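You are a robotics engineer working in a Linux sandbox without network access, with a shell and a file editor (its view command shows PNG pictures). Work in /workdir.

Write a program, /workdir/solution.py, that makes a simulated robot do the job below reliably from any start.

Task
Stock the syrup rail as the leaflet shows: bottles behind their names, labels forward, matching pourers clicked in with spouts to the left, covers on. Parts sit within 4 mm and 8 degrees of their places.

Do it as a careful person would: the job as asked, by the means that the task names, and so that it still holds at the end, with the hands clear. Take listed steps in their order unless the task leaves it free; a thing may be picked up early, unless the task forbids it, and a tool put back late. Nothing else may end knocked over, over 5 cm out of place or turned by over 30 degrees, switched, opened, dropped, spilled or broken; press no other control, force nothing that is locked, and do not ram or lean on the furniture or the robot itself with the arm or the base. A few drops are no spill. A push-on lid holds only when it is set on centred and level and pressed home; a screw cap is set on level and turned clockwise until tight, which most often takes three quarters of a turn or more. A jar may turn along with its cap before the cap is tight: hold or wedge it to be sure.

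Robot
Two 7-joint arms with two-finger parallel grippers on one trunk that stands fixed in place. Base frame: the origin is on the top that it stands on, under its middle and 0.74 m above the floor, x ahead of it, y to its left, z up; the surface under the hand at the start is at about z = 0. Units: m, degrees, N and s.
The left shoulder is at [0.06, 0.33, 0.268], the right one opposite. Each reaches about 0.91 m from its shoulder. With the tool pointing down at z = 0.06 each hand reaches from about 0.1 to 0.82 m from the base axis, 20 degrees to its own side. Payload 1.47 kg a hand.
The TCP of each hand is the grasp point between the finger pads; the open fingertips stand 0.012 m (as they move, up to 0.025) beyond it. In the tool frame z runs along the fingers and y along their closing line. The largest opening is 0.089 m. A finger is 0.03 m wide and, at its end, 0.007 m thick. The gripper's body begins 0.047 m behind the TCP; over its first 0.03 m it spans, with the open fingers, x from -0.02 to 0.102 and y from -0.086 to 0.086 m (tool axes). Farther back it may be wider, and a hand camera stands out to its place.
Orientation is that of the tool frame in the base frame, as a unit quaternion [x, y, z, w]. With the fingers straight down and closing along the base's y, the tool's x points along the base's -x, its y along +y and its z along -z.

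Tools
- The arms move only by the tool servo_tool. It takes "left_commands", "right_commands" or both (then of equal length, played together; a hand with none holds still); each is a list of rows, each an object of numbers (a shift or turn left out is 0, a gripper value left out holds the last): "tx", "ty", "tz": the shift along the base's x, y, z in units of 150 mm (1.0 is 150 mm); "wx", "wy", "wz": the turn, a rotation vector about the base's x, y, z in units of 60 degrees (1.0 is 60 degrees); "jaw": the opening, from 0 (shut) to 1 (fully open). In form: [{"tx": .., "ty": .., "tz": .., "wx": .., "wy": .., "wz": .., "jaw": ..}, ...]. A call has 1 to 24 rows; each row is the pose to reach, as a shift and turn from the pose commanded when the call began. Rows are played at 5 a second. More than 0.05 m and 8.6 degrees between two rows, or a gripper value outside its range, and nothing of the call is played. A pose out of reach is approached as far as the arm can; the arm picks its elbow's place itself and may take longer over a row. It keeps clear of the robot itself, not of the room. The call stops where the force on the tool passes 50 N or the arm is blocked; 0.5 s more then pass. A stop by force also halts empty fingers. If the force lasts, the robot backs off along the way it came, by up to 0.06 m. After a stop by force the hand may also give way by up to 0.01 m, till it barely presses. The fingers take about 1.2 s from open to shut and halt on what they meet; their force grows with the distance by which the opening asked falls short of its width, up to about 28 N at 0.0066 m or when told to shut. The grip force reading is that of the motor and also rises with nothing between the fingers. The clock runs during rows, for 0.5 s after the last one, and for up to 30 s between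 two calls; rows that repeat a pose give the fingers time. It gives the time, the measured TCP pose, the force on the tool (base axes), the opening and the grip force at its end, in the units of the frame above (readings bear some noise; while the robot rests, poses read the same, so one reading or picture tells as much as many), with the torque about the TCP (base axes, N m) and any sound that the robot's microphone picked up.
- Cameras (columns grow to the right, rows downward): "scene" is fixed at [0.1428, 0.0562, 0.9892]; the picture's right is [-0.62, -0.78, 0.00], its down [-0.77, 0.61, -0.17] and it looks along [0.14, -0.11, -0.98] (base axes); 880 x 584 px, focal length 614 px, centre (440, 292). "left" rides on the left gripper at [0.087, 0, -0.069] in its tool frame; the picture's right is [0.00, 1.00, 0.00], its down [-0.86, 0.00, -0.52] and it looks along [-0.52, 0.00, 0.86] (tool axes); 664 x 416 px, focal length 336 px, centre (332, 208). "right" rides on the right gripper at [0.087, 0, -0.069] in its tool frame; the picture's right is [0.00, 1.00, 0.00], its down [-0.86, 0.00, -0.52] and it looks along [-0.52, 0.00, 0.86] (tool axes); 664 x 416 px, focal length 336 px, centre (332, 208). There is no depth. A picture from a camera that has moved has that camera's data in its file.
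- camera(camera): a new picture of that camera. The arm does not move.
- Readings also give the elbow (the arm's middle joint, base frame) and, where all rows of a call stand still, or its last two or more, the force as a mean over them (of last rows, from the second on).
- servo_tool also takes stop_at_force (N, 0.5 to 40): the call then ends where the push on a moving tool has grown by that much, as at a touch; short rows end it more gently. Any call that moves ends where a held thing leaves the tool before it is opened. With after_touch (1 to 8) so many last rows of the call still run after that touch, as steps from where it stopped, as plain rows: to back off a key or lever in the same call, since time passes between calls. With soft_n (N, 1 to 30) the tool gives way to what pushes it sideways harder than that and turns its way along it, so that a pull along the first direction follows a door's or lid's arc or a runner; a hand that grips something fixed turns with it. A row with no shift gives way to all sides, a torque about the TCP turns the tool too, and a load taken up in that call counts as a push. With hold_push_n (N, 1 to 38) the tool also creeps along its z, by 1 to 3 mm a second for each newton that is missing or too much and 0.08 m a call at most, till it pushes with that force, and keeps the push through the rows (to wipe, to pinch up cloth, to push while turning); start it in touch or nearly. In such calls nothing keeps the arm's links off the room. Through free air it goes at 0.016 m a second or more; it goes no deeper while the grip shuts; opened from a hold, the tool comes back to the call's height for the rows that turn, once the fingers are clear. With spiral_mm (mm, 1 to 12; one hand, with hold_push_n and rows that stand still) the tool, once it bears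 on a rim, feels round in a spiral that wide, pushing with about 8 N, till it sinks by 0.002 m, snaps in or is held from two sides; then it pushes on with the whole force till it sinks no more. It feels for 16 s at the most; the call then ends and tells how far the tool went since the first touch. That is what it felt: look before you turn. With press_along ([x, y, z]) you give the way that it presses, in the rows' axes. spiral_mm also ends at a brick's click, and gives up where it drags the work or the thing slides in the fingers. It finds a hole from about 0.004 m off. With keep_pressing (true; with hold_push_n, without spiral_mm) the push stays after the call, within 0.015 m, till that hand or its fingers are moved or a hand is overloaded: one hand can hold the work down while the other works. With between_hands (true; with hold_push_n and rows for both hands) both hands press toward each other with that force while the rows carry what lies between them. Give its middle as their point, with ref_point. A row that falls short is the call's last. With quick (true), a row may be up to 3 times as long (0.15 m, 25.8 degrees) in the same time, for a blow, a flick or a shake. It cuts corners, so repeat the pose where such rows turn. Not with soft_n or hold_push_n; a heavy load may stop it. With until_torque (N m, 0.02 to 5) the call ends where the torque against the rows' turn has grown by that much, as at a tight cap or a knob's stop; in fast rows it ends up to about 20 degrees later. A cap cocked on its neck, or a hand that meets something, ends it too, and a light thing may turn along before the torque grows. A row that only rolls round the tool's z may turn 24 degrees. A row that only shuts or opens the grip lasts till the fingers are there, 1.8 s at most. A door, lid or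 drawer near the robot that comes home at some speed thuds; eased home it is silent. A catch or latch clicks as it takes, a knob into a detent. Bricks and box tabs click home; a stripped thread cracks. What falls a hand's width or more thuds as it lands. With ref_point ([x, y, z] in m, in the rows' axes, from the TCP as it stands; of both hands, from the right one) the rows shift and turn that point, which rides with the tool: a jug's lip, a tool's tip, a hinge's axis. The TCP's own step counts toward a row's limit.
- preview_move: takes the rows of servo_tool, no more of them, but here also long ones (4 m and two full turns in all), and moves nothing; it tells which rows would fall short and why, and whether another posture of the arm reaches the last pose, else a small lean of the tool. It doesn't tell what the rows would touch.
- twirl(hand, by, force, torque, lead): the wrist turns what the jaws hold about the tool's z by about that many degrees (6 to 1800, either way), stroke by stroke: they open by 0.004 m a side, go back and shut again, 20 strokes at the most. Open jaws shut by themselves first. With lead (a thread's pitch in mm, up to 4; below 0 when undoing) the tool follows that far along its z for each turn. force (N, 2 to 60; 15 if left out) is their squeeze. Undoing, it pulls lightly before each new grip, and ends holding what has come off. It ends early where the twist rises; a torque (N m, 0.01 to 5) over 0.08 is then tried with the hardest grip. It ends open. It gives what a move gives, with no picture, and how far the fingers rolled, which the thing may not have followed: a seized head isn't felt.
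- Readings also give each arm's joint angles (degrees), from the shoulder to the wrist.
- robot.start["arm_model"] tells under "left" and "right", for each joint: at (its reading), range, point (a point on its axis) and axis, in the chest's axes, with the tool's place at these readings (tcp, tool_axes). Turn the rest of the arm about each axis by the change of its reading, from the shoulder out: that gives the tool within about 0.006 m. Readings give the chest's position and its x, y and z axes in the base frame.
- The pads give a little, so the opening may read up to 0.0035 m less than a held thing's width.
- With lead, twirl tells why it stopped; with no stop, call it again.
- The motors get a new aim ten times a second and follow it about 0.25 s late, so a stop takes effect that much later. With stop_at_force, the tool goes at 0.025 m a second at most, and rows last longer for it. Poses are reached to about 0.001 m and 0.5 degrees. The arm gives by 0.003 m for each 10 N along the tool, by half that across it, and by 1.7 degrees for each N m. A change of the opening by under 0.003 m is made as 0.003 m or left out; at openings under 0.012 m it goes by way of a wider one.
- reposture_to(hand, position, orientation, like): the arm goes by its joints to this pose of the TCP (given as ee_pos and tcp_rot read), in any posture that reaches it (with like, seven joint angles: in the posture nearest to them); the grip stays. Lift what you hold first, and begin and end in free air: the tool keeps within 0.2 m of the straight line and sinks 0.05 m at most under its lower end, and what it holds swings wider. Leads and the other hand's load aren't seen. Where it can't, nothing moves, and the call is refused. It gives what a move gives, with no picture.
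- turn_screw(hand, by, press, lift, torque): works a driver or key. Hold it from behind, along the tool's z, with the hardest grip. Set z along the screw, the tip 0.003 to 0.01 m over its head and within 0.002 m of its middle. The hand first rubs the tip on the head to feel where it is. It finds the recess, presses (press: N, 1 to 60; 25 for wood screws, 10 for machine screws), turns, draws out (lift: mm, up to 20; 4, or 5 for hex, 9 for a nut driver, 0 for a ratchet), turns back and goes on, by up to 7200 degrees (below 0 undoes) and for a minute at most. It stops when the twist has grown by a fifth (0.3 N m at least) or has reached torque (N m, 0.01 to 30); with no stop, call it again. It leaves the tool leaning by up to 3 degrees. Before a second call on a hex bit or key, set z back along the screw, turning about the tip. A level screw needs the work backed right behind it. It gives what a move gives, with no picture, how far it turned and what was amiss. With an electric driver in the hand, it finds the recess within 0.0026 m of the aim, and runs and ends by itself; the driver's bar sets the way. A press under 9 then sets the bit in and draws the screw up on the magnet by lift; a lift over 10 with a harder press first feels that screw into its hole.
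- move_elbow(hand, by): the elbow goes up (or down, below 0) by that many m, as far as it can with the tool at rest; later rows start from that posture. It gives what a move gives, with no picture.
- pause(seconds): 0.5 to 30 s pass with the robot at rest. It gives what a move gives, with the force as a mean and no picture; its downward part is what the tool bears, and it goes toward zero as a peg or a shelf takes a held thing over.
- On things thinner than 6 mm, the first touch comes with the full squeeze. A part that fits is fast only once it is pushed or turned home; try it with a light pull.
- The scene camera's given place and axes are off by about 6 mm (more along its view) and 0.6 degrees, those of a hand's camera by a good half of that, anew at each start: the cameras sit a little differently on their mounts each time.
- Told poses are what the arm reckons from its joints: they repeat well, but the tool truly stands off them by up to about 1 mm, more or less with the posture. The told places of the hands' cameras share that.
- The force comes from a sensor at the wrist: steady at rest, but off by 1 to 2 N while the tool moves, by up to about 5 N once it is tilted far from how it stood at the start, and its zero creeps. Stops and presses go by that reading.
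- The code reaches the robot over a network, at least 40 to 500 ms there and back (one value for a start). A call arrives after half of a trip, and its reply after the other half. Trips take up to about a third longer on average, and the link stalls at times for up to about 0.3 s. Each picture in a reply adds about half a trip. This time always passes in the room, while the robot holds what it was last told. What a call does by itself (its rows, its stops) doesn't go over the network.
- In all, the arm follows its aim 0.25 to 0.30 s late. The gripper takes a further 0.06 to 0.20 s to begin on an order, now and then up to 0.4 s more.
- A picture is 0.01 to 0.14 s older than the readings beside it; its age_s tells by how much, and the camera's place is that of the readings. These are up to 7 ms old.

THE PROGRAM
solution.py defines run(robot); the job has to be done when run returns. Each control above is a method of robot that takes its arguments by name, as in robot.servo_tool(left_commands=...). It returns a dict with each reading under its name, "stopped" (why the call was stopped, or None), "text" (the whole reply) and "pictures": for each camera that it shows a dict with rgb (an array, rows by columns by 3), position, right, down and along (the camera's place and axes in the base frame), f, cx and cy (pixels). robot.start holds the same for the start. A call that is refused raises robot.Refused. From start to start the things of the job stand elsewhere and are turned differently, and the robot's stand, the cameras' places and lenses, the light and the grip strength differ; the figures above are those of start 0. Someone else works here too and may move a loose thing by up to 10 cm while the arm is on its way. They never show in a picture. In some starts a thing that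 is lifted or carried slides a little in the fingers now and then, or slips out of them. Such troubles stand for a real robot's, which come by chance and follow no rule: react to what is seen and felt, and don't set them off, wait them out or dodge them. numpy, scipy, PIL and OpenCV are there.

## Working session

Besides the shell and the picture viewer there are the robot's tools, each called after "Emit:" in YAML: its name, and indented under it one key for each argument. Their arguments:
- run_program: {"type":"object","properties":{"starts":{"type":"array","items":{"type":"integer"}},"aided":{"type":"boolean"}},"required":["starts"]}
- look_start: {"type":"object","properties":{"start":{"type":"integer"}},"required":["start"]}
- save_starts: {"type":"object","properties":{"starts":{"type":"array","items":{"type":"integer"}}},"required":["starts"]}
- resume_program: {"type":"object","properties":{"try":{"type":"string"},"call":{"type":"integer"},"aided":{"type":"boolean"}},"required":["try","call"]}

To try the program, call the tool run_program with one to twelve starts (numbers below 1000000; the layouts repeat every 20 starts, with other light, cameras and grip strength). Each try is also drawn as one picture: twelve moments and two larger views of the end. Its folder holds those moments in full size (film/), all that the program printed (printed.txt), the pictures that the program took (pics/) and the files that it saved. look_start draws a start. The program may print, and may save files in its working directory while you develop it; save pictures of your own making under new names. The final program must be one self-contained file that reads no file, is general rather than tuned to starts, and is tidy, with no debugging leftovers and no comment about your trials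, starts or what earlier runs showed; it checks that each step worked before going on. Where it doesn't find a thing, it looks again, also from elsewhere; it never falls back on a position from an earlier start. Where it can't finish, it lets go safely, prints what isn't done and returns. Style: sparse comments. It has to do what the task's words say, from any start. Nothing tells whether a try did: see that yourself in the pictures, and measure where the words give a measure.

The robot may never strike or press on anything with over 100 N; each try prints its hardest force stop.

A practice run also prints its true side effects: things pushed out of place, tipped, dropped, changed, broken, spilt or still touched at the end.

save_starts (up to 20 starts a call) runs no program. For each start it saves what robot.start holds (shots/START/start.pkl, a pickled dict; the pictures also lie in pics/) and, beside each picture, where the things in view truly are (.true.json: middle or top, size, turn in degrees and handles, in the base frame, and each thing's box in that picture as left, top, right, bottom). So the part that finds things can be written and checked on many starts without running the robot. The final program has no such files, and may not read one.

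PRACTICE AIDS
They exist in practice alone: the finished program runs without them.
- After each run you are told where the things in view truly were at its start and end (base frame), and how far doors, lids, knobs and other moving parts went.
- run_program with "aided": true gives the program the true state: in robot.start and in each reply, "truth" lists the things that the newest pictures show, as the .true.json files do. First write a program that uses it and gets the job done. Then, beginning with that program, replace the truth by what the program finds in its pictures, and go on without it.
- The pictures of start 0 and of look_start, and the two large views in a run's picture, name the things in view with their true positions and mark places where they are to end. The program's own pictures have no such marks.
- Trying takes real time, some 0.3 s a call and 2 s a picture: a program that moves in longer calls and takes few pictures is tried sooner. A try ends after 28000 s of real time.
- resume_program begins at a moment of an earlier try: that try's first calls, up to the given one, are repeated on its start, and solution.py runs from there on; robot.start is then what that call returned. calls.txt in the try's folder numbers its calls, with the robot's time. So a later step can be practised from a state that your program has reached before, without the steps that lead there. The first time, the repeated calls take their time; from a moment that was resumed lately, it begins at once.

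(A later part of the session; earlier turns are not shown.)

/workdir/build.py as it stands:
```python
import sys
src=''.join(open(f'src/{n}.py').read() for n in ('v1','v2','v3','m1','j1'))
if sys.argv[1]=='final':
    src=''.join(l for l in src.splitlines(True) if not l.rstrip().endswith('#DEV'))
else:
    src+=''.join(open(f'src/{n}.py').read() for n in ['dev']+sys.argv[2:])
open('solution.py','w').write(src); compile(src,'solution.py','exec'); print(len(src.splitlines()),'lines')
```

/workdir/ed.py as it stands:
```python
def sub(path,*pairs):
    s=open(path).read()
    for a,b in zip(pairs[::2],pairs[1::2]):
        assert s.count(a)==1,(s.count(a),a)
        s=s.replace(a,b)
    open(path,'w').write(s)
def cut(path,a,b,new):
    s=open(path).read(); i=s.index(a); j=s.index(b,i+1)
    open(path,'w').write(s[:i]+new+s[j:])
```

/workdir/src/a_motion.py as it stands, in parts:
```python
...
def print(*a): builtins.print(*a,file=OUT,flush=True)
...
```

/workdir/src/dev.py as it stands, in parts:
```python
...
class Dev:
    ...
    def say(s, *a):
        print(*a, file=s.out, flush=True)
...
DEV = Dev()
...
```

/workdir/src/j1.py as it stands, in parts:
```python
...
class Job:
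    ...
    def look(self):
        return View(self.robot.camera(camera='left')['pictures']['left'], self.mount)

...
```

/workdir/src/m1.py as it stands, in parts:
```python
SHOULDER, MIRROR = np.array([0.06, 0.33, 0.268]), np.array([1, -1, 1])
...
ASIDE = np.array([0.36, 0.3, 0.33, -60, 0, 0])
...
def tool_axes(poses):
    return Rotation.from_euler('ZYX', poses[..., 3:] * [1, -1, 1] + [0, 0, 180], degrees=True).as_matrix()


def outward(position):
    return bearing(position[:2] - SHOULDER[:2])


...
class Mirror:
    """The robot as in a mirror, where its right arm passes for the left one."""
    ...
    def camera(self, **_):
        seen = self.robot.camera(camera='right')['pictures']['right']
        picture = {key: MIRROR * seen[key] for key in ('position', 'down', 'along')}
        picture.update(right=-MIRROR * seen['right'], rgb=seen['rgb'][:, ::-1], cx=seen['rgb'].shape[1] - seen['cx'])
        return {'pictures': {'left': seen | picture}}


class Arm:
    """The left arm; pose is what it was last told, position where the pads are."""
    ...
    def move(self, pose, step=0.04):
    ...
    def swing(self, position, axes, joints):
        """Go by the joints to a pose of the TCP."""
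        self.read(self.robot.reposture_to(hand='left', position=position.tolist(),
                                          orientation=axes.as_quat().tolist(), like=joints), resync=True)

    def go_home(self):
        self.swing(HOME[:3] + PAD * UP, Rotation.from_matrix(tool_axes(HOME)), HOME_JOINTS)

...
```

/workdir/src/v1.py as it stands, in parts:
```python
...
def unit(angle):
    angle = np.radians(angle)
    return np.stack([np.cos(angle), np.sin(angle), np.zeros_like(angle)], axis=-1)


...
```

View /workdir/runs/046_start318244/film.png

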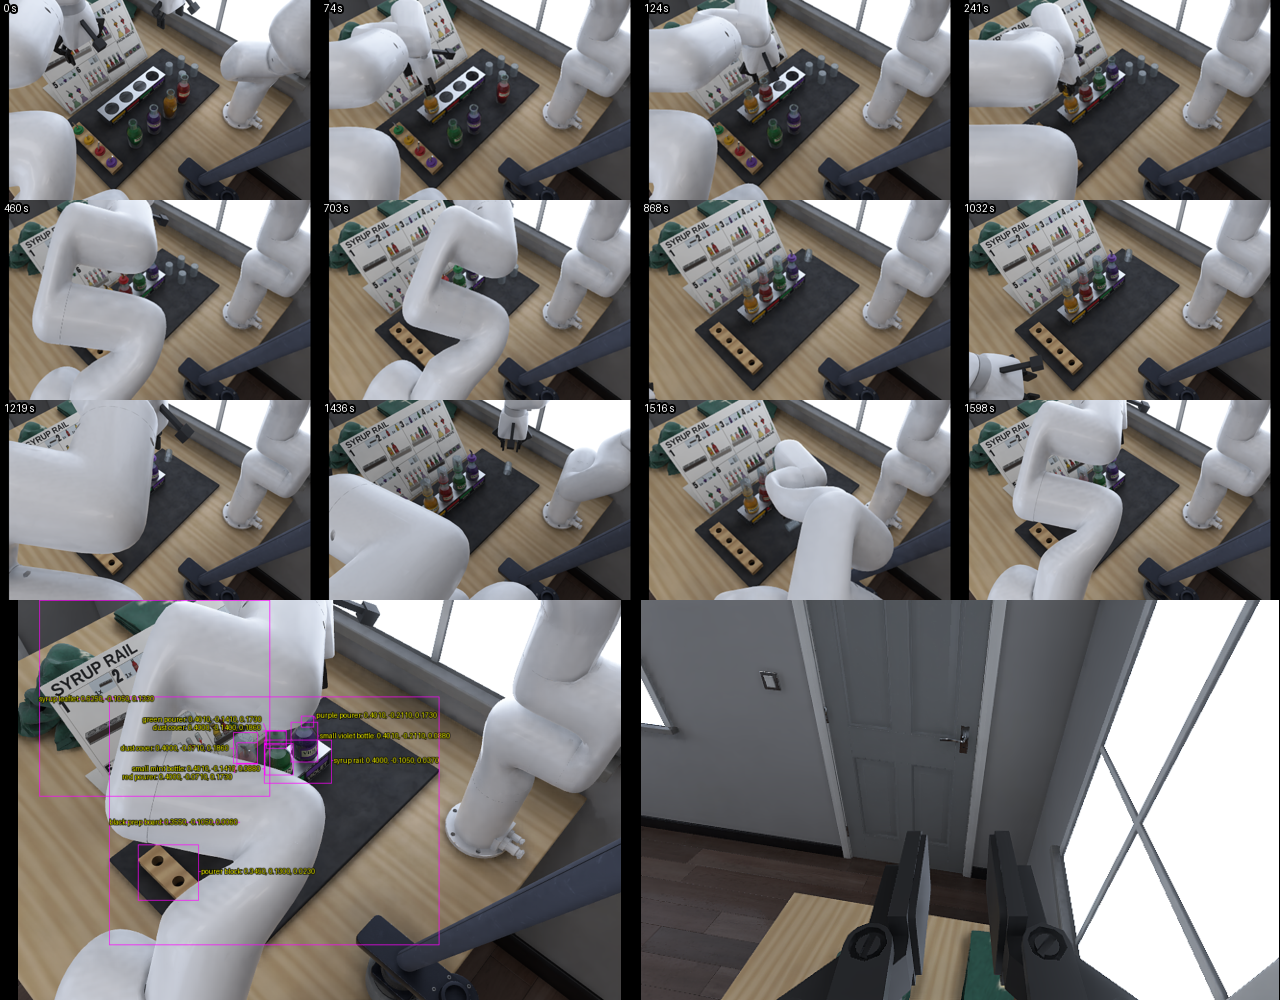

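```bash
cd /workdir && cut -c1-200 runs/046_start318244/log.txt | grep -v "survey \[\]" | grep -v "'stops so far: .'\]" | awk '/HELPER/{f=1} f' | head -70; echo; grep "lie #\|views" runs/046_start318244/log.txt | cut -c1-70 | head -40
```

```text
== HELPER 1379.4 call 339
      j7 [-33.5, -40.0, 26.1, 128.4, 16.9, 88.6, -73.5]
calib [-0.323  4.236 -1.015] [ 0.392 -0.011 -0.178] bias [0.509 0.183 0.   ] turn 0.07 [0.49, 0.55, 0.56, 0.56] 1395.3
  fallen? [(0.61, array([0.45 , 0.368])), (0.44, array([0.094, 0.446])), (0.41, array([0.17, 0.26])), (0.42, array([0.108, 0.434])), (0.38, array([0.162, 0.433])), (0.33, array([0.163, 0.336]))]
    lie #105 c362 fit 0.44 [0.45  0.362 0.032] az -124 tilt 91 true 91 err [-1.929 -4.165  2.966]
  right [   0.45     0.362    0.038 -123.571    0.       0.   ] [  0.261   0.065   0.035 -79.928   0.      0.   ] 0.052 1 4
    gripped 0.0319 [0.45  0.362 0.039]
      ! 372 servo_tool ['the right forearm leant on something, up to 58 N', 'hardest press of base, trunk or arm so far: 52 N', 'stops so far: 3', 'stopped in row 7 (right hand): the arm was blocked (
    rested 0.0319 [0.34  0.361 0.038]
SETBACK stopped in row 7 (right hand): the arm was blocked (forearm on something outside); the commanded pose is now the measured one width 0.0456 [   0.34     0.361    0.15  -123.694   -0.31    -0.09
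  fallen? [(0.51, array([0.157, 0.557])), (0.49, array([0.192, 0.557])), (0.44, array([0.133, 0.556])), (0.46, array([0.339, 0.365])), (0.38, array([0.17 , 0.261])), (0.38, array([0.134, 0.446]))]
    views 0 [0.157 0.557 0.023]
  fallen? [(0.73, array([0.341, 0.362])), (0.58, array([0.309, 0.01 ])), (0.58, array([0.309, 0.01 ])), (0.58, array([0.31 , 0.013])), (0.58, array([0.31 , 0.013])), (0.46, array([ 0.353, -0.088]))]
    lie #111 c392 fit 0.53 [0.343 0.365 0.031] az 57 tilt 91 true 91 err [ 0.141 -0.467  2.905]
  right [ 0.343  0.365  0.037 56.811  0.     0.   ] [  0.261   0.065   0.035 -79.928   0.      0.   ] 0.052 1 4
    gripped 0.0315 [0.342 0.364 0.037]
    rested 0.0315 [0.26  0.065 0.037]
== LEFT AGAIN 1490.2 call 409
      elbow left 410 -0.11 wrist 0.3 [-33.4, -39.9, 26.0, 128.4, 16.8, 88.6, -73.4]
      elbow left 411 -0.11 wrist 0.3 [-33.3, -39.9, 26.0, 128.4, 16.8, 88.6, -73.4]
      elbow left 412 -0.11 wrist 0.3 [-33.3, -39.9, 26.0, 128.4, 16.8, 88.6, -73.4]
      elbow left 413 -0.11 wrist 0.3 [-33.3, -39.9, 26.0, 128.4, 16.8, 88.6, -73.4]
      j7 [-33.3, -39.9, 25.9, 128.4, 16.8, 88.6, -73.4]
      elbow left 414 -0.11 wrist 0.3 [-33.3, -39.9, 25.9, 128.4, 16.8, 88.6, -73.4]
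      elbow left 416 -0.13 wrist 0.46 [-27.8, -29.0, 75.6, 103.5, 28.5, 85.1, -65.1]
  fallen? [(0.79, array([ 0.26 , -0.063])), (0.57, array([0.25 , 0.331])), (0.57, array([0.25 , 0.331])), (0.55, array([0.484, 0.234])), (0.59, array([0.143, 0.314])), (0.54, array([0.494, 0.256]))]
      elbow left 419 -0.14 wrist 0.44 [-35.8, -30.4, 94.5, 130.0, 39.0, 54.2, -78.7]
      elbow left 422 -0.21 wrist 0.44 [-35.1, -47.3, 89.3, 128.5, 54.0, 65.0, -13.8]
    lie #114 c423 fit 0.55 [ 0.261 -0.065  0.031] az 80 tilt 91 true 91 err [ 0.563 -1.52   3.321]
  right [  0.262  -0.062   0.037  80.136 -30.      0.   ] [  0.26   -0.139   0.042 -79.487  61.      0.   ] 0.052 3 5
      elbow left 427 -0.21 wrist 0.44 [-35.1, -47.2, 89.3, 128.5, 54.0, 65.0, -13.9]
      elbow left 428 -0.18 wrist 0.44 [-29.2, -43.0, 69.7, 113.5, 40.0, 85.3, -7.7]
      elbow left 429 -0.22 wrist 0.44 [-37.3, -56.6, 67.5, 111.2, 50.2, 95.7, 102.7]
      elbow left 430 -0.23 wrist 0.35 [-28.1, -53.5, 72.6, 143.6, 85.5, 73.5, 79.2]
      elbow left 431 -0.24 wrist 0.35 [-33.4, -53.0, 84.2, 145.4, 94.7, 69.0, 72.8]
      elbow left 432 -0.24 wrist 0.35 [-39.9, -53.5, 95.6, 145.1, 103.4, 65.9, 66.8]
      elbow left 433 -0.24 wrist 0.35 [-39.9, -53.5, 95.6, 145.2, 103.4, 65.9, 66.8]
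    gripped 0.0315 [ 0.262 -0.061  0.037]
      elbow left 434 -0.23 wrist 0.35 [-27.5, -52.4, 72.4, 143.7, 84.8, 72.4, 79.3]
      elbow left 435 -0.21 wrist 0.48 [-36.5, -50.9, 87.0, 118.1, 43.1, 78.6, 111.9]
      elbow left 437 0.16 wrist 0.29 [-10.1, 39.5, 73.2, 157.7, 3.1, -46.4, -44.7]
      elbow left 438 0.19 wrist 0.29 [3.5, 58.9, 54.2, 151.9, -5.4, -58.3, -54.2]
      elbow left 439 0.19 wrist 0.29 [4.8, 61.5, 51.9, 150.5, -7.1, -59.3, -54.9]
    rested 0.0315 [ 0.26  -0.139  0.043]
      elbow left 440 0.19 wrist 0.29 [4.8, 61.5, 51.9, 150.5, -7.1, -59.4, -54.9]
      elbow left 441 0.16 wrist 0.29 [-9.8, 39.1, 72.7, 157.8, 2.7, -46.5, -44.1]
      elbow left 442 0.16 wrist 0.29 [-9.8, 39.1, 72.7, 157.8, 2.7, -46.5, -44.1]
  survey [' 0.76 e1']
    lie #117 c452 fit 0.81 [ 0.264 -0.147  0.042] az 0 tilt 0 true 0 err [ 1.34  -1.591  2.798]
    choose [  0.264  -0.147   0.099 -66.855   0.      0.   ] wish -67 room 50 []
    observe  #118 c456 h-42 l0 fit 0.84 [ 262.895 -145.644   13.147] err [ 0.4 -0.5  1.1] tilt 0
    observe  #119 c459 h-107 l0 fit 0.82 [ 263.881 -146.385   12.859] err [ 1.4 -1.2  0.9] tilt 0
    choose [  0.402  -0.211   0.272 -57.681   2.      0.   ] wish -58 room 25 []
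    choose [  0.264  -0.146   0.097 -66.83    2.      0.   ] wish -67 room 51 []
    around   #120 c464 h-67 l2 fit 0.77 [ 263.418 -145.729   12.86 ] err [ 1.  -0.6  0.9] tilt 0
    choose [  0.402  -0.211   0.272 -57.681   2.      0.   ] wish -58 room 25 []
    low [  0.264  -0.146   0.121 -66.83    2.      0.   ]
    low [  0.281  -0.146   0.121 -65.122   2.      0.   ]
    low [  0.281  -0.212   0.121 -67.771   2.      0.   ]
    route [ 0.402 -0.211] 0.24
    held     #121 c475 h-58 l2 fit 0.71 [ 402.882 -209.958  232.807] err [0.4 0.2 0.8] tilt 0
    slide est [-0.479  1.082  0.   ] true [-0.521  0.608 -0.807] tilt 0
    target [-0.117  1.168] 0.89 shift [-0.921  0.406]
    down True 1.0 1.5 0.0319
    covered 0.76
FINAL rail [0.4, -0.105, 0.037] -90.0 time 1597.9 calls 484
FINAL small honey bottle 0 104 [0.02, 0.156] yaw -1 tilt 0
FINAL dust cover 0 -35 [0.159, 0.213] yaw 17 tilt 0
FINAL small grenadine bottle 0 34 [0.02, 0.156] yaw -2 tilt 0
FINAL dust cover 0 34 [0.159, 0.213] yaw 18 tilt 0

    lie #3 c9 fit 0.09 [0.213 0.313 0.044] az -11 tilt 91 true 0 err [
    lie #5 c15 fit 0.27 [0.362 0.207 0.01 ] az -2 tilt 91 true 0 err [
    lie #7 c21 fit 0.25 [0.337 0.213 0.016] az -3 tilt 91 true 0 err [
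    lie #13 c42 fit 0.13 [0.237 0.32  0.036] az -180 tilt 91 true 0 er
    lie #15 c48 fit 0.30 [0.363 0.203 0.029] az -1 tilt 91 true 0 err 
    lie #17 c54 fit 0.18 [0.39  0.265 0.009] az 177 tilt 91 true 0 err
    lie #19 c60 fit 0.35 [0.273 0.169 0.007] az -178 tilt 91 true 0 er
    lie #21 c68 fit 0.19 [0.144 0.331 0.02 ] az -88 tilt 108.477249501
    views 1 [ 0.448 -0.367  0.023]
    lie #25 c85 fit 0.17 [ 0.114 -0.008  0.031] az -7 tilt 91 true 0 e
    lie #27 c91 fit 0.27 [ 0.16  -0.04   0.019] az 176 tilt 91 true 0 
    views 0 [ 0.082 -0.519  0.023]
    lie #30 c104 fit 0.25 [ 0.234 -0.422  0.025] az -90 tilt 91 true 9
    views 1 [ 0.446 -0.456  0.023]
    lie #33 c117 fit 0.17 [ 0.267 -0.417  0.034] az 1 tilt 91 true 91 
    views 0 [0.525 0.315 0.023]
    lie #41 c142 fit 0.16 [0.248 0.314 0.042] az 2 tilt 91 true 0 err 
    lie #43 c148 fit 0.31 [0.36  0.2   0.026] az -1 tilt 91 true 0 err
    lie #45 c154 fit 0.24 [0.386 0.206 0.022] az -1 tilt 91 true 0 err
    views 1 [ 0.448 -0.366  0.023]
    lie #49 c173 fit 0.19 [ 0.114 -0.004  0.02 ] az -180 tilt 91 true 
    lie #51 c179 fit 0.27 [ 0.165 -0.041  0.018] az 175 tilt 91 true 0
    views 0 [ 0.085 -0.512  0.023]
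    views 1 [ 0.223 -0.432  0.023]
    views 1 [ 0.445 -0.444  0.023]
    lie #56 c196 fit 0.14 [ 0.297 -0.418  0.039] az 174 tilt 91 true 9
    views 1 [ 0.495 -0.339  0.023]
    views 0 [ 0.093 -0.44   0.023]
    lie #62 c218 fit 0.18 [0.138 0.295 0.006] az 51 tilt 79.2188567571
    views 0 [0.528 0.315 0.023]
    lie #64 c228 fit 0.17 [0.172 0.295 0.045] az -93 tilt 91 true 0 er
    lie #66 c234 fit 0.21 [0.531 0.281 0.033] az -1 tilt 91 true 0 err
    lie #73 c253 fit 0.29 [0.367 0.203 0.03 ] az -1 tilt 91 true 0 err
    lie #75 c259 fit 0.13 [0.211 0.316 0.028] az 178 tilt 91 true 0 er
    lie #77 c265 fit 0.38 [0.267 0.196 0.027] az -2 tilt 91 true 0 err
    lie #79 c271 fit 0.14 [0.324 0.248 0.021] az -4 tilt 81.4279804673
    lie #81 c279 fit 0.19 [0.142 0.327 0.014] az 95 tilt 91 true 0 err
    views 1 [ 0.448 -0.367  0.023]
    lie #85 c296 fit 0.20 [ 0.125 -0.012  0.041] az 180 tilt 81.510430
    views 0 [ 0.085 -0.513  0.023]
```

```bash
cd /workdir && cat > src/x_probe.py <<'E'


def _run(robot):
    job = Job(robot)
    job.arm.move(np.array([0.4, 0.12, 0.39, job.arm.pose[3], 0, 0])); job.arm.move(ASIDE)
    job.arm.move(np.array([0.3, 0.3, 0.45, 0, -40, 0])); job.look()
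    job.arm.move(np.array([0.3, 0.3, 0.45, -70, -40, 0])); job.look()
    job.arm.move(ASIDE)
    h = Job(Mirror(robot)); DEV.job = job; a = h.arm
    a.move(np.array([0.45, 0.3, 0.36, a.pose[3], 0, 0]))
    a.move(np.array([0.4, 0.2, 0.45, -30, -40, 0])); h.look()
    a.move(np.array([0.4, 0.1, 0.55, -60, -55, 0])); h.look()
    a.move(np.array([0.45, 0.2, 0.4, -30, 0, 0])); a.go_home()
    a.move(np.array([0.45, 0.362, 0.3, -123, 0, 0])); a.move(np.array([0.45, 0.362, 0.17, -123, 0, 0]))
    for x in np.arange(0.42, 0.26, -0.015):
        try:
            a.move(np.array([x, 0.362, 0.17, -123, 0, 0]), step=0.005)
        except Setback as s:
            print(s); break
        finally:
            print(a.position, a.elbow, a.joints)
    robot.camera(camera='scene')
E
python3 build.py dev x_probe
```

```text
1662 lines
```

Emit:
run_program:
  starts: [318244]
  aided: true

```text
start 318244: the program crashed; ended at 27 s after 13 calls; force stops 0; side effects: none; picture: runs/047_start318244/film.png
truly, at the start (base frame, m): small honey bottle middle [0.253, -0.147, 0.08], turned -50.0 degrees; dust cover middle [0.31, -0.365, 0.039], turned -90.0 degrees; small grenadine bottle middle [0.261, -0.23, 0.08], turned -115.0 degrees; dust cover middle [0.322, -0.301, 0.039], turned -90.0 degrees; small mint bottle middle [0.261, 0.02, 0.08], turned -75.0 degrees; dust cover middle [0.38, -0.365, 0.039], turned -90.0 degrees; small violet bottle middle [0.251, -0.063, 0.08], turned -140.0 degrees; dust cover middle [0.392, -0.301, 0.039], turned -90.0 degrees; yellow pourer middle [0.374, 0.13, 0.051], turned -20.0 degrees; red pourer middle [0.316, 0.13, 0.051], turned 110.0 degrees; green pourer middle [0.432, 0.13, 0.051], turned -150.0 degrees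; purple pourer middle [0.258, 0.13, 0.051], turned 40.0 degrees; syrup leaflet middle [0.625, -0.105, 0.133], turned -90.0 degrees; syrup rail middle [0.4, -0.105, 0.037], turned -90.0 degrees; pourer block middle [0.345, 0.13, 0.023], turned -90.0 degrees; black prep board middle [0.355, -0.105, 0.006], turned -90.0 degrees
truly, at the end (base frame, m): small honey bottle middle [0.253, -0.147, 0.08], turned -50.0 degrees; dust cover middle [0.31, -0.365, 0.039], turned -90.0 degrees; small grenadine bottle middle [0.261, -0.23, 0.08], turned -115.0 degrees; dust cover middle [0.322, -0.301, 0.039], turned -90.0 degrees; small mint bottle middle [0.261, 0.02, 0.08], turned -75.0 degrees; dust cover middle [0.38, -0.365, 0.039], turned -90.0 degrees; small violet bottle middle [0.251, -0.063, 0.08], turned -140.0 degrees; dust cover middle [0.392, -0.301, 0.039], turned -90.0 degrees; yellow pourer middle [0.374, 0.13, 0.051], turned -20.0 degrees; red pourer middle [0.316, 0.13, 0.051], turned 110.0 degrees; green pourer middle [0.432, 0.13, 0.051], turned -150.0 degrees; purple pourer middle [0.258, 0.13, 0.051], turned 40.0 degrees; pourer block middle [0.345, 0.13, 0.023], turned -90.0 degrees; syrup rail middle [0.4, -0.105, 0.037], turned -90.0 degrees; syrup leaflet middle [0.625, -0.105, 0.133], turned -90.0 degrees
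Traceback (most recent call last):
  File "solution.py", line 1635, in run
    _run(DEV.wrap(robot))
    ~~~~^^^^^^^^^^^^^^^^^
  File "solution.py", line 1652, in _run
    a.move(np.array([0.4, 0.1, 0.55, -60, -55, 0])); h.look()
    ~~~~~~^^^^^^^^^^^^^^^^^^^^^^^^^^^^^^^^^^^^^^^^^
  File "solution.py", line 737, in move
    raise Setback(reply['stopped'] or 'the arm fell short')
<run_path>.Setback: the arm fell short
```

```bash
cd /workdir && python3 - <<'E'
from ed import *
sub('src/x_probe.py',"    a.move(np.array([0.4, 0.1, 0.55, -60, -55, 0])); h.look()\n","")
import glob
from PIL import Image
fs=sorted(glob.glob('runs/047_start318244/pics/*.png')); print(fs)
fs=[f for f in fs if not f.split('/')[-1].startswith('000')]
im=Image.new('RGB',(664*2,416*2))
for i,f in enumerate(fs[:4]): im.paste(Image.open(f).resize((664,416)),(664*(i%2),416*(i//2)))
im.save('v/s.png')
E
python3 build.py dev x_probe
```

```text
['runs/047_start318244/pics/000_left.png', 'runs/047_start318244/pics/000_right.png', 'runs/047_start318244/pics/000_scene.png', 'runs/047_start318244/pics/005_left.png', 'runs/047_start318244/pics/008_left.png', 'runs/047_start318244/pics/016_right.png']
1661 lines
```

View /workdir/v/s.png

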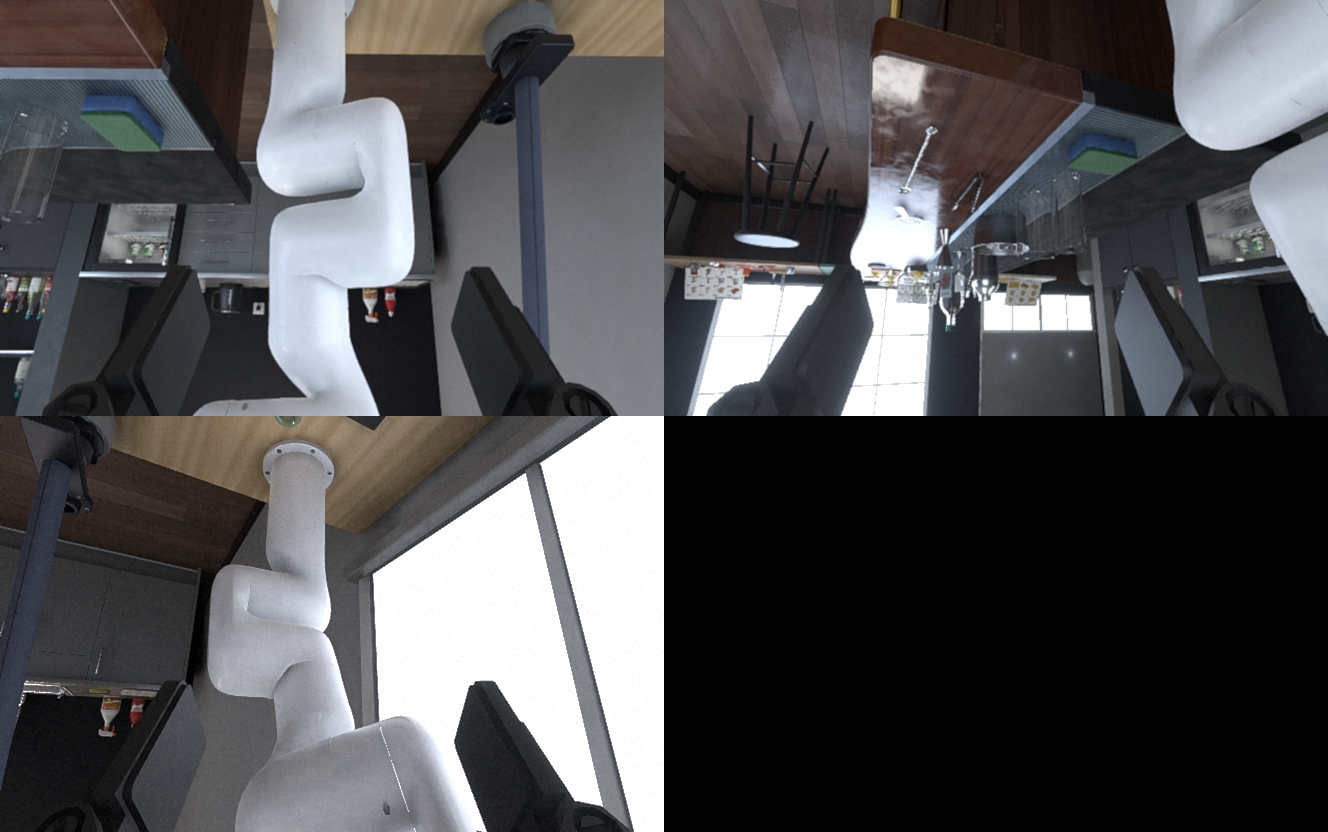

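Emit:
run_program:
  starts: [318244]
  aided: true

```text
start 318244: the program crashed; ended at 34 s after 15 calls; force stops 0; side effects: none; picture: runs/048_start318244/film.png
truly, at the start (base frame, m): small honey bottle middle [0.253, -0.147, 0.08], turned -50.0 degrees; dust cover middle [0.31, -0.365, 0.039], turned -90.0 degrees; small grenadine bottle middle [0.261, -0.23, 0.08], turned -115.0 degrees; dust cover middle [0.322, -0.301, 0.039], turned -90.0 degrees; small mint bottle middle [0.261, 0.02, 0.08], turned -75.0 degrees; dust cover middle [0.38, -0.365, 0.039], turned -90.0 degrees; small violet bottle middle [0.251, -0.063, 0.08], turned -140.0 degrees; dust cover middle [0.392, -0.301, 0.039], turned -90.0 degrees; yellow pourer middle [0.374, 0.13, 0.051], turned -20.0 degrees; red pourer middle [0.316, 0.13, 0.051], turned 110.0 degrees; green pourer middle [0.432, 0.13, 0.051], turned -150.0 degrees; purple pourer middle [0.258, 0.13, 0.051], turned 40.0 degrees; syrup leaflet middle [0.625, -0.105, 0.133], turned -90.0 degrees; syrup rail middle [0.4, -0.105, 0.037], turned -90.0 degrees; pourer block middle [0.345, 0.13, 0.023], turned -90.0 degrees; black prep board middle [0.355, -0.105, 0.006], turned -90.0 degrees
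truly, at the end (base frame, m): small honey bottle middle [0.253, -0.147, 0.08], turned -50.0 degrees; dust cover middle [0.31, -0.365, 0.039], turned -90.0 degrees; small grenadine bottle middle [0.261, -0.23, 0.08], turned -115.0 degrees; dust cover middle [0.322, -0.301, 0.039], turned -90.0 degrees; small mint bottle middle [0.261, 0.02, 0.08], turned -75.0 degrees; dust cover middle [0.38, -0.365, 0.039], turned -90.0 degrees; small violet bottle middle [0.251, -0.063, 0.08], turned -140.0 degrees; dust cover middle [0.392, -0.301, 0.039], turned -90.0 degrees; yellow pourer middle [0.374, 0.13, 0.051], turned -20.0 degrees; red pourer middle [0.316, 0.13, 0.051], turned 110.0 degrees; green pourer middle [0.432, 0.13, 0.051], turned -150.0 degrees; purple pourer middle [0.258, 0.13, 0.051], turned 40.0 degrees; syrup rail middle [0.4, -0.105, 0.037], turned -90.0 degrees; pourer block middle [0.345, 0.13, 0.023], turned -90.0 degrees; syrup leaflet middle [0.625, -0.105, 0.133], turned -90.0 degrees; black prep board middle [0.355, -0.105, 0.006], turned -90.0 degrees
Traceback (most recent call last):
  File "solution.py", line 1635, in run
    _run(DEV.wrap(robot))
    ~~~~^^^^^^^^^^^^^^^^^
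  File "solution.py", line 1653, in _run
    a.move(np.array([0.45, 0.362, 0.3, -123, 0, 0])); a.move(np.array([0.45, 0.362, 0.17, -123, 0, 0]))
    ~~~~~~^^^^^^^^^^^^^^^^^^^^^^^^^^^^^^^^^^^^^^^^^^
  File "solution.py", line 737, in move
    raise Setback(reply['stopped'] or 'the arm fell short')
<run_path>.Setback: stopped in row 11 (right hand): the arm was blocked (forearm on something outside); the commanded pose is now the measured one
```

```bash
cd /workdir && cat > src/x_probe.py <<'E'


def _run(robot):
    job = Job(robot)
    job.arm.move(np.array([0.4, 0.12, 0.39, job.arm.pose[3], 0, 0])); job.arm.move(ASIDE)
    a = Arm(Mirror(robot))
    def go(*p, step=0.02):
        try:
            a.move(np.array([*p, 0]), step=step); ok = True
        except Setback as s:
            print(str(s)[:70]); ok = False
        w = a.position - 0.259 * tool_axes(a.pose)[:, 2]
        print(p, a.position, 'elbow', a.elbow, 'side %.2f' % ((a.elbow - SHOULDER) @ unit(outward(w) + 90)), np.round(a.joints)); return ok
    go(0.45, 0.22, 0.36, a.pose[3], 0)
    a.go_home(); go(0.3, 0.05, 0.39, -50, 0)
    go(0.45, 0.2, 0.3, -123, 0)
    for y in np.arange(0.24, 0.45, 0.02):
        if not go(0.45, y, 0.3, -123, 0, step=0.004): break
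    robot.camera(camera='scene')
    go(0.45, 0.2, 0.33, -123, 0); go(0.45, 0.2, 0.38, -20, 0)
    a.swing(np.array([0.45, 0.2, 0.39]), Rotation.from_matrix(tool_axes(np.array([0, 0, 0, -20, 0, 0]))), [-50, -35, 65, 105, 35, 90, 0])
    for p in [(0.45, 0.2, 0.38, -20, 0), (0.45, 0.3, 0.3, -123, 0), (0.45, 0.36, 0.3, -123, 0), (0.45, 0.42, 0.3, -100, 0), (0.45, 0.42, 0.12, -100, 0), (0.33, 0.42, 0.12, -100, 0), (0.28, 0.36, 0.12, -60, 0), (0.28, 0.36, 0.3, 40, 0),
              (0.26, 0.1, 0.3, -80, 0), (0.26, 0.1, 0.2, -80, 0), (0.26, 0.1, 0.3, -80, 0), (0.4, 0.2, 0.3, -170, 0), (0.4, 0.1, 0.3, 100, 0), (0.45, 0.36, 0.3, 0, 0), (0.52, 0.27, 0.37, 0, 0)]:
        if not go(*p, step=0.015): break
E
python3 build.py dev x_probe
```

```text
1664 lines
```

Emit:
run_program:
  starts: [318244]
  aided: true

```text
start 318244: the program ran to its end; ended at 100 s after 40 calls; force stops 0; side effects: none; picture: runs/049_start318244/film.png
truly, at the start (base frame, m): small honey bottle middle [0.253, -0.147, 0.08], turned -50.0 degrees; dust cover middle [0.31, -0.365, 0.039], turned -90.0 degrees; small grenadine bottle middle [0.261, -0.23, 0.08], turned -115.0 degrees; dust cover middle [0.322, -0.301, 0.039], turned -90.0 degrees; small mint bottle middle [0.261, 0.02, 0.08], turned -75.0 degrees; dust cover middle [0.38, -0.365, 0.039], turned -90.0 degrees; small violet bottle middle [0.251, -0.063, 0.08], turned -140.0 degrees; dust cover middle [0.392, -0.301, 0.039], turned -90.0 degrees; yellow pourer middle [0.374, 0.13, 0.051], turned -20.0 degrees; red pourer middle [0.316, 0.13, 0.051], turned 110.0 degrees; green pourer middle [0.432, 0.13, 0.051], turned -150.0 degrees; purple pourer middle [0.258, 0.13, 0.051], turned 40.0 degrees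; syrup leaflet middle [0.625, -0.105, 0.133], turned -90.0 degrees; syrup rail middle [0.4, -0.105, 0.037], turned -90.0 degrees; pourer block middle [0.345, 0.13, 0.023], turned -90.0 degrees; black prep board middle [0.355, -0.105, 0.006], turned -90.0 degrees
truly, at the end (base frame, m): small honey bottle middle [0.253, -0.147, 0.08], turned -50.0 degrees; dust cover middle [0.31, -0.365, 0.039], turned -90.0 degrees; small grenadine bottle middle [0.261, -0.23, 0.08], turned -115.0 degrees; dust cover middle [0.322, -0.301, 0.039], turned -90.0 degrees; small mint bottle middle [0.261, 0.02, 0.08], turned -75.0 degrees; dust cover middle [0.38, -0.365, 0.039], turned -90.0 degrees; small violet bottle middle [0.251, -0.063, 0.08], turned -140.0 degrees; dust cover middle [0.392, -0.301, 0.039], turned -90.0 degrees; yellow pourer middle [0.374, 0.13, 0.051], turned -20.0 degrees; red pourer middle [0.316, 0.13, 0.051], turned 110.0 degrees; green pourer middle [0.432, 0.13, 0.051], turned -150.0 degrees; purple pourer middle [0.258, 0.13, 0.051], turned 40.0 degrees; syrup leaflet middle [0.625, -0.105, 0.133], turned -90.0 degrees; pourer block middle [0.345, 0.13, 0.023], turned -90.0 degrees; syrup rail middle [0.4, -0.105, 0.037], turned -90.0 degrees; black prep board middle [0.355, -0.105, 0.006], turned -90.0 degrees
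.4   0.555] side 0.08 [  37.  -22.  -40.  119.  -14.   78. -121.]
(0.45, np.float64(0.42000000000000015), 0.3, -123, 0) [0.45 0.42 0.3 ] elbow [0.024 0.399 0.555] side 0.08 [  36.  -21.  -42.  118.  -14.   78. -124.]
stopped in row 7 (right hand): the arm was blocked (forearm on somethi
(0.45, np.float64(0.44000000000000017), 0.3, -123, 0) [0.45  0.438 0.299] elbow [0.026 0.389 0.558] side 0.07 [  31.  -19.  -40.  118.  -12.   78. -128.]
(0.45, 0.2, 0.33, -123, 0) [0.45  0.199 0.33 ] elbow [0.054 0.357 0.564] side 0.02 [  40.  -14.  -19.  112.   -4.   81. -101.]
(0.45, 0.2, 0.38, -20, 0) [0.45 0.2  0.38] elbow [0.054 0.342 0.565] side 0.01 [ 28. -12.  -8. 103.  -2.  89.  -0.]
(0.45, 0.2, 0.38, -20, 0) [0.45 0.2  0.38] elbow [0.035 0.236 0.55 ] side -0.10 [-50. -23.  53. 102.  18.  92. -18.]
(0.45, 0.3, 0.3, -123, 0) [0.45 0.3  0.3 ] elbow [0.024 0.279 0.559] side -0.05 [ -30.  -20.   30.  120.   10.   78. -127.]
(0.45, 0.36, 0.3, -123, 0) [0.45 0.36 0.3 ] elbow [0.03  0.286 0.561] side -0.04 [ -32.  -19.   24.  120.    8.   77. -134.]
(0.45, 0.42, 0.3, -100, 0) [0.45 0.42 0.3 ] elbow [0.042 0.292 0.563] side -0.03 [ -38.  -17.   21.  119.    6.   77. -118.]
(0.45, 0.42, 0.12, -100, 0) [0.45 0.42 0.12] elbow [0.088 0.324 0.564] side -0.01 [ -38.   -6.   25.  140.    3.   45. -115.]
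(0.33, 0.42, 0.12, -100, 0) [0.33 0.42 0.12] elbow [-0.018  0.253  0.545] side -0.05 [ -36.  -31.   19.  161.   12.   49. -128.]
(0.28, 0.36, 0.12, -60, 0) [0.28 0.36 0.12] elbow [-0.095  0.194  0.483] side -0.11 [-34. -52.  29. 170.  26.  62. -88.]
(0.28, 0.36, 0.3, 40, 0) [0.28 0.36 0.3 ] elbow [-0.014  0.09   0.427] side -0.23 [-67. -66.  30. 141.  28. 101.  -8.]
(0.26, 0.1, 0.3, -80, 0) [0.26 0.1  0.3 ] elbow [-0.137  0.213  0.458] side -0.23 [-22. -57.  43. 131.  36.  96. -70.]
(0.26, 0.1, 0.2, -80, 0) [0.26 0.1  0.2 ] elbow [-0.151  0.211  0.441] side -0.24 [-19. -60.  53. 145.  44.  84. -72.]
(0.26, 0.1, 0.3, -80, 0) [0.26 0.1  0.3 ] elbow [-0.136  0.213  0.459] side -0.22 [-22. -57.  43. 131.  35.  96. -70.]
(0.4, 0.2, 0.3, -170, 0) [0.4   0.2   0.301] elbow [-0.018  0.287  0.552] side -0.07 [ -13.  -26.   28.  125.   12.   79. -160.]
(0.4, 0.1, 0.3, 100, 0) [0.4 0.1 0.3] elbow [0.001 0.083 0.424] side -0.24 [-66. -63.  59. 112.  52. 105.  89.]
(0.45, 0.36, 0.3, 0, 0) [0.45 0.36 0.3 ] elbow [0.047 0.218 0.543] side -0.11 [-64. -28.  48. 120.  20.  80. -23.]
(0.52, 0.27, 0.37, 0, 0) [0.52 0.27 0.37] elbow [0.1   0.281 0.559] side -0.04 [-76. -10.  76.  94.   9.  89.   0.]
```

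```bash
cd /workdir && grep -E "^---|syrup rail" truth_all.txt | awk '/^---/{s=$2} /rail/{printf "%s:%s%s ", s,$3,$4}'; echo; cat > src/x_probe.py <<'E'


def _run(robot):
    job = Job(robot)
    job.arm.move(np.array([0.4, 0.12, 0.39, job.arm.pose[3], 0, 0])); job.arm.move(ASIDE)
    a = Arm(Mirror(robot))
    def go(*p, step=0.02, say=True):
        try:
            a.move(np.array([*p, 0]), step=step); ok = True
        except Setback as s:
            DEV.say(str(s)[:70]); ok = False
        w = a.position - 0.259 * tool_axes(a.pose)[:, 2]
        if say or not ok: DEV.say(np.array(p), 'elbow', a.elbow, 'side %.2f' % ((a.elbow - SHOULDER) @ unit(outward(w) + 90)), np.round(a.joints))
        return ok
    go(0.45, 0.22, 0.36, a.pose[3], 0)
    a.go_home()
    go(0.45, 0.15, 0.3, -123, 0, step=0.008)
    for y in np.arange(0.17, 0.5, 0.02):
        if not go(0.45, y, 0.3, -123, 0, step=0.004, say=False): break
    go(0.45, 0.15, 0.33, -123, 0); go(0.45, 0.2, 0.38, -20, 0)
    a.swing(np.array([0.45, 0.2, 0.39]), Rotation.from_matrix(tool_axes(np.array([0, 0, 0, -20, 0, 0]))), [-50, -35, 65, 105, 35, 90, 0])
    go(0.45, 0.2, 0.3, -123, 0)
    for y in np.arange(0.22, 0.5, 0.02):
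        if not go(0.45, y, 0.3, -123, 0, step=0.004, say=False): break
    go(0.45, 0.3, 0.3, -123, 0)
E
python3 build.py dev x_probe
```

```text
0:[0.4,-0.055, 1:[0.4,-0.055, 2:[0.35,-0.105, 3:[0.35,-0.105, 4:[0.4,-0.105, 5:[0.35,-0.105, 6:[0.35,-0.105, 7:[0.35,-0.105, 8:[0.35,-0.105, 9:[0.35,-0.105, 10:[0.35,-0.105, 11:[0.35,-0.105, 12:[0.35,-0.105, 13:[0.35,-0.105, 14:[0.35,-0.105, 15:[0.35,-0.105, 16:[0.35,-0.105, 17:[0.35,-0.105, 18:[0.35,-0.105, 19:[0.35,-0.105, 
1665 lines
```

Emit:
run_program:
  starts: [0,2]
  aided: true

```text
start 0: the program ran to its end; ended at 76 s after 30 calls; force stops 0; side effects: none; picture: runs/050_start0/film.png
truly, at the start (base frame, m): small honey bottle middle [0.253, -0.097, 0.08], turned -50.0 degrees; dust cover middle [0.31, -0.315, 0.039], turned -90.0 degrees; small grenadine bottle middle [0.261, -0.18, 0.08], turned -115.0 degrees; dust cover middle [0.322, -0.251, 0.039], turned -90.0 degrees; small mint bottle middle [0.261, 0.07, 0.08], turned -75.0 degrees; dust cover middle [0.369, -0.332, 0.039], turned -142.0 degrees; small violet bottle middle [0.251, -0.013, 0.08], turned -140.0 degrees; dust cover middle [0.392, -0.251, 0.039], turned -90.0 degrees; yellow pourer middle [0.374, 0.18, 0.051], turned -20.0 degrees; red pourer middle [0.316, 0.18, 0.051], turned 110.0 degrees; green pourer middle [0.432, 0.18, 0.051], turned -150.0 degrees; purple pourer middle [0.258, 0.18, 0.051], turned 40.0 degrees; syrup rail middle [0.4, -0.055, 0.037], turned -90.0 degrees; pourer block middle [0.345, 0.18, 0.023], turned -90.0 degrees; syrup leaflet middle [0.625, -0.055, 0.133], turned -90.0 degrees; black prep board middle [0.355, -0.055, 0.006], turned -90.0 degrees
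truly, at the end (base frame, m): small honey bottle middle [0.253, -0.097, 0.08], turned -50.0 degrees; dust cover middle [0.31, -0.315, 0.039], turned -90.0 degrees; small grenadine bottle middle [0.261, -0.18, 0.08], turned -115.0 degrees; dust cover middle [0.322, -0.251, 0.039], turned -90.0 degrees; small mint bottle middle [0.261, 0.07, 0.08], turned -75.0 degrees; dust cover middle [0.369, -0.332, 0.039], turned -142.0 degrees; small violet bottle middle [0.251, -0.013, 0.08], turned -140.0 degrees; dust cover middle [0.392, -0.251, 0.039], turned -90.0 degrees; yellow pourer middle [0.374, 0.18, 0.051], turned -20.0 degrees; red pourer middle [0.316, 0.18, 0.051], turned 110.0 degrees; green pourer middle [0.432, 0.18, 0.051], turned -150.0 degrees; purple pourer middle [0.258, 0.18, 0.051], turned 40.0 degrees; pourer block middle [0.345, 0.18, 0.023], turned -90.0 degrees; syrup leaflet middle [0.625, -0.055, 0.133], turned -90.0 degrees; syrup rail middle [0.4, -0.055, 0.037], turned -90.0 degrees; black prep board middle [0.355, -0.055, 0.006], turned -90.0 degrees

start 2: the program ran to its end; ended at 98 s after 45 calls; force stops 0; side effects: none; picture: runs/050_start2/film.png
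truly, at the start (base frame, m): small honey bottle middle [0.217, -0.158, 0.08], turned -123.0 degrees; dust cover middle [0.259, -0.381, 0.039], turned -52.0 degrees; small grenadine bottle middle [0.224, -0.234, 0.08], turned -99.0 degrees; dust cover middle [0.272, -0.301, 0.039], turned -90.0 degrees; small mint bottle middle [0.231, 0.023, 0.08], turned 43.0 degrees; dust cover middle [0.322, -0.382, 0.039], turned -57.0 degrees; small violet bottle middle [0.201, -0.063, 0.08], turned -140.0 degrees; dust cover middle [0.342, -0.301, 0.039], turned -90.0 degrees; yellow pourer middle [0.324, 0.13, 0.051], turned -20.0 degrees; red pourer middle [0.266, 0.13, 0.051], turned 110.0 degrees; green pourer middle [0.382, 0.13, 0.051], turned -150.0 degrees; purple pourer middle [0.208, 0.13, 0.051], turned 40.0 degrees; pourer block middle [0.295, 0.13, 0.023], turned -90.0 degrees; syrup rail middle [0.35, -0.105, 0.037], turned -90.0 degrees; syrup leaflet middle [0.575, -0.105, 0.133], turned -90.0 degrees; black prep board middle [0.305, -0.105, 0.006], turned -90.0 degrees
truly, at the end (base frame, m): small honey bottle middle [0.217, -0.158, 0.08], turned -123.0 degrees; dust cover middle [0.259, -0.381, 0.039], turned -52.0 degrees; small grenadine bottle middle [0.224, -0.234, 0.08], turned -99.0 degrees; dust cover middle [0.272, -0.301, 0.039], turned -90.0 degrees; small mint bottle middle [0.231, 0.023, 0.08], turned 43.0 degrees; dust cover middle [0.322, -0.382, 0.039], turned -57.0 degrees; small violet bottle middle [0.201, -0.063, 0.08], turned -140.0 degrees; dust cover middle [0.342, -0.301, 0.039], turned -90.0 degrees; yellow pourer middle [0.324, 0.13, 0.051], turned -20.0 degrees; red pourer middle [0.266, 0.13, 0.051], turned 110.0 degrees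; green pourer middle [0.382, 0.13, 0.051], turned -150.0 degrees; purple pourer middle [0.208, 0.13, 0.051], turned 40.0 degrees; syrup leaflet middle [0.575, -0.105, 0.133], turned -90.0 degrees; syrup rail middle [0.35, -0.105, 0.037], turned -90.0 degrees; pourer block middle [0.295, 0.13, 0.023], turned -90.0 degrees; black prep board middle [0.305, -0.105, 0.006], turned -90.0 degrees
```

```bash
cd /workdir && for d in runs/050_*; do echo $d; grep -v "^      elbow\|j7\|stops so far: .'\]" $d/log.txt | cut -c1-170 | grep -v FINAL; done
```

```text
runs/050_start0
[   0.45     0.22     0.36  -179.885    0.   ] elbow [0.042 0.331 0.565] side -0.00 [  12.  -14.    3.  108.    1.   86. -165.]
[   0.45    0.15    0.3  -123.      0.  ] elbow [0.071 0.344 0.565] side 0.02 [ 45. -10. -19. 113.  -3.  77. -96.]
      ! 11 servo_tool ['the right forearm leant on something, up to 56 N', 'hardest press of base, trunk or arm so far: 56 N', 'stops so far: 1', 'stopped in row 4 (right
stopped in row 4 (right hand): the arm was blocked (forearm on somethi
[   0.45    0.23    0.3  -123.      0.  ] elbow [0.052 0.363 0.564] side 0.03 [  42.  -15.  -22.  117.   -6.   77. -102.]
[   0.45    0.15    0.33 -123.      0.  ] elbow [0.069 0.343 0.565] side 0.02 [ 44. -10. -18. 109.  -3.  81. -96.]
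[  0.45   0.2    0.38 -20.     0.  ] elbow [0.055 0.345 0.565] side 0.01 [ 31. -12. -11. 103.  -2.  89.   1.]
[   0.45    0.2     0.3  -123.      0.  ] elbow [0.03  0.277 0.559] side -0.06 [ -28.  -18.   40.  117.   12.   78. -115.]
      ! 27 servo_tool ['the right forearm leant on something, up to 48 N', 'hardest press of base, trunk or arm so far: 56 N', 'stops so far: 2', 'stopped in row 7 (right
stopped in row 7 (right hand): the arm was blocked; the commanded pose
[   0.45    0.44    0.3  -123.      0.  ] elbow [0.044 0.298 0.564] side -0.03 [ -35.  -16.   19.  118.    5.   77. -143.]
[   0.45    0.3     0.3  -123.      0.  ] elbow [0.022 0.28  0.559] side -0.05 [ -29.  -20.   28.  121.   10.   77. -127.]
runs/050_start2
[  0.45   0.22   0.36 180.     0.  ] elbow [0.04  0.174 0.521] side -0.16 [-66. -36.  57. 106.  30.  95. 168.]
[   0.45    0.15    0.3  -123.      0.  ] elbow [0.07  0.344 0.565] side 0.02 [ 45. -10. -19. 113.  -4.  76. -96.]
      ! 23 servo_tool ['the right forearm leant on something, up to 35 N', 'stops so far: 1', 'stopped in row 6 (right hand): the arm was blocked (forearm on something ou
stopped in row 6 (right hand): the arm was blocked (forearm on somethi
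[   0.45    0.47    0.3  -123.      0.  ] elbow [0.029 0.393 0.557] side 0.07 [  33.  -19.  -44.  117.  -14.   78. -130.]
[   0.45    0.15    0.33 -123.      0.  ] elbow [0.07  0.342 0.565] side 0.02 [ 44. -10. -17. 108.  -3.  81. -96.]
[  0.45   0.2    0.38 -20.     0.  ] elbow [0.055 0.344 0.565] side 0.01 [ 31. -12. -11. 103.  -2.  89.   0.]
[   0.45    0.2     0.3  -123.      0.  ] elbow [0.031 0.277 0.559] side -0.06 [ -28.  -18.   40.  117.   12.   78. -115.]
      ! 42 servo_tool ['the right forearm leant on something, up to 41 N', 'stops so far: 2', 'stopped in row 5 (right hand): the arm was blocked (forearm on something ou
stopped in row 5 (right hand): the arm was blocked (forearm on somethi
[   0.45    0.5     0.3  -123.      0.  ] elbow [0.06  0.314 0.565] side -0.01 [ -38.  -12.   15.  115.    3.   77. -148.]
[   0.45    0.3     0.3  -123.      0.  ] elbow [0.025 0.283 0.56 ] side -0.05 [ -28.  -19.   28.  120.    9.   77. -127.]
```

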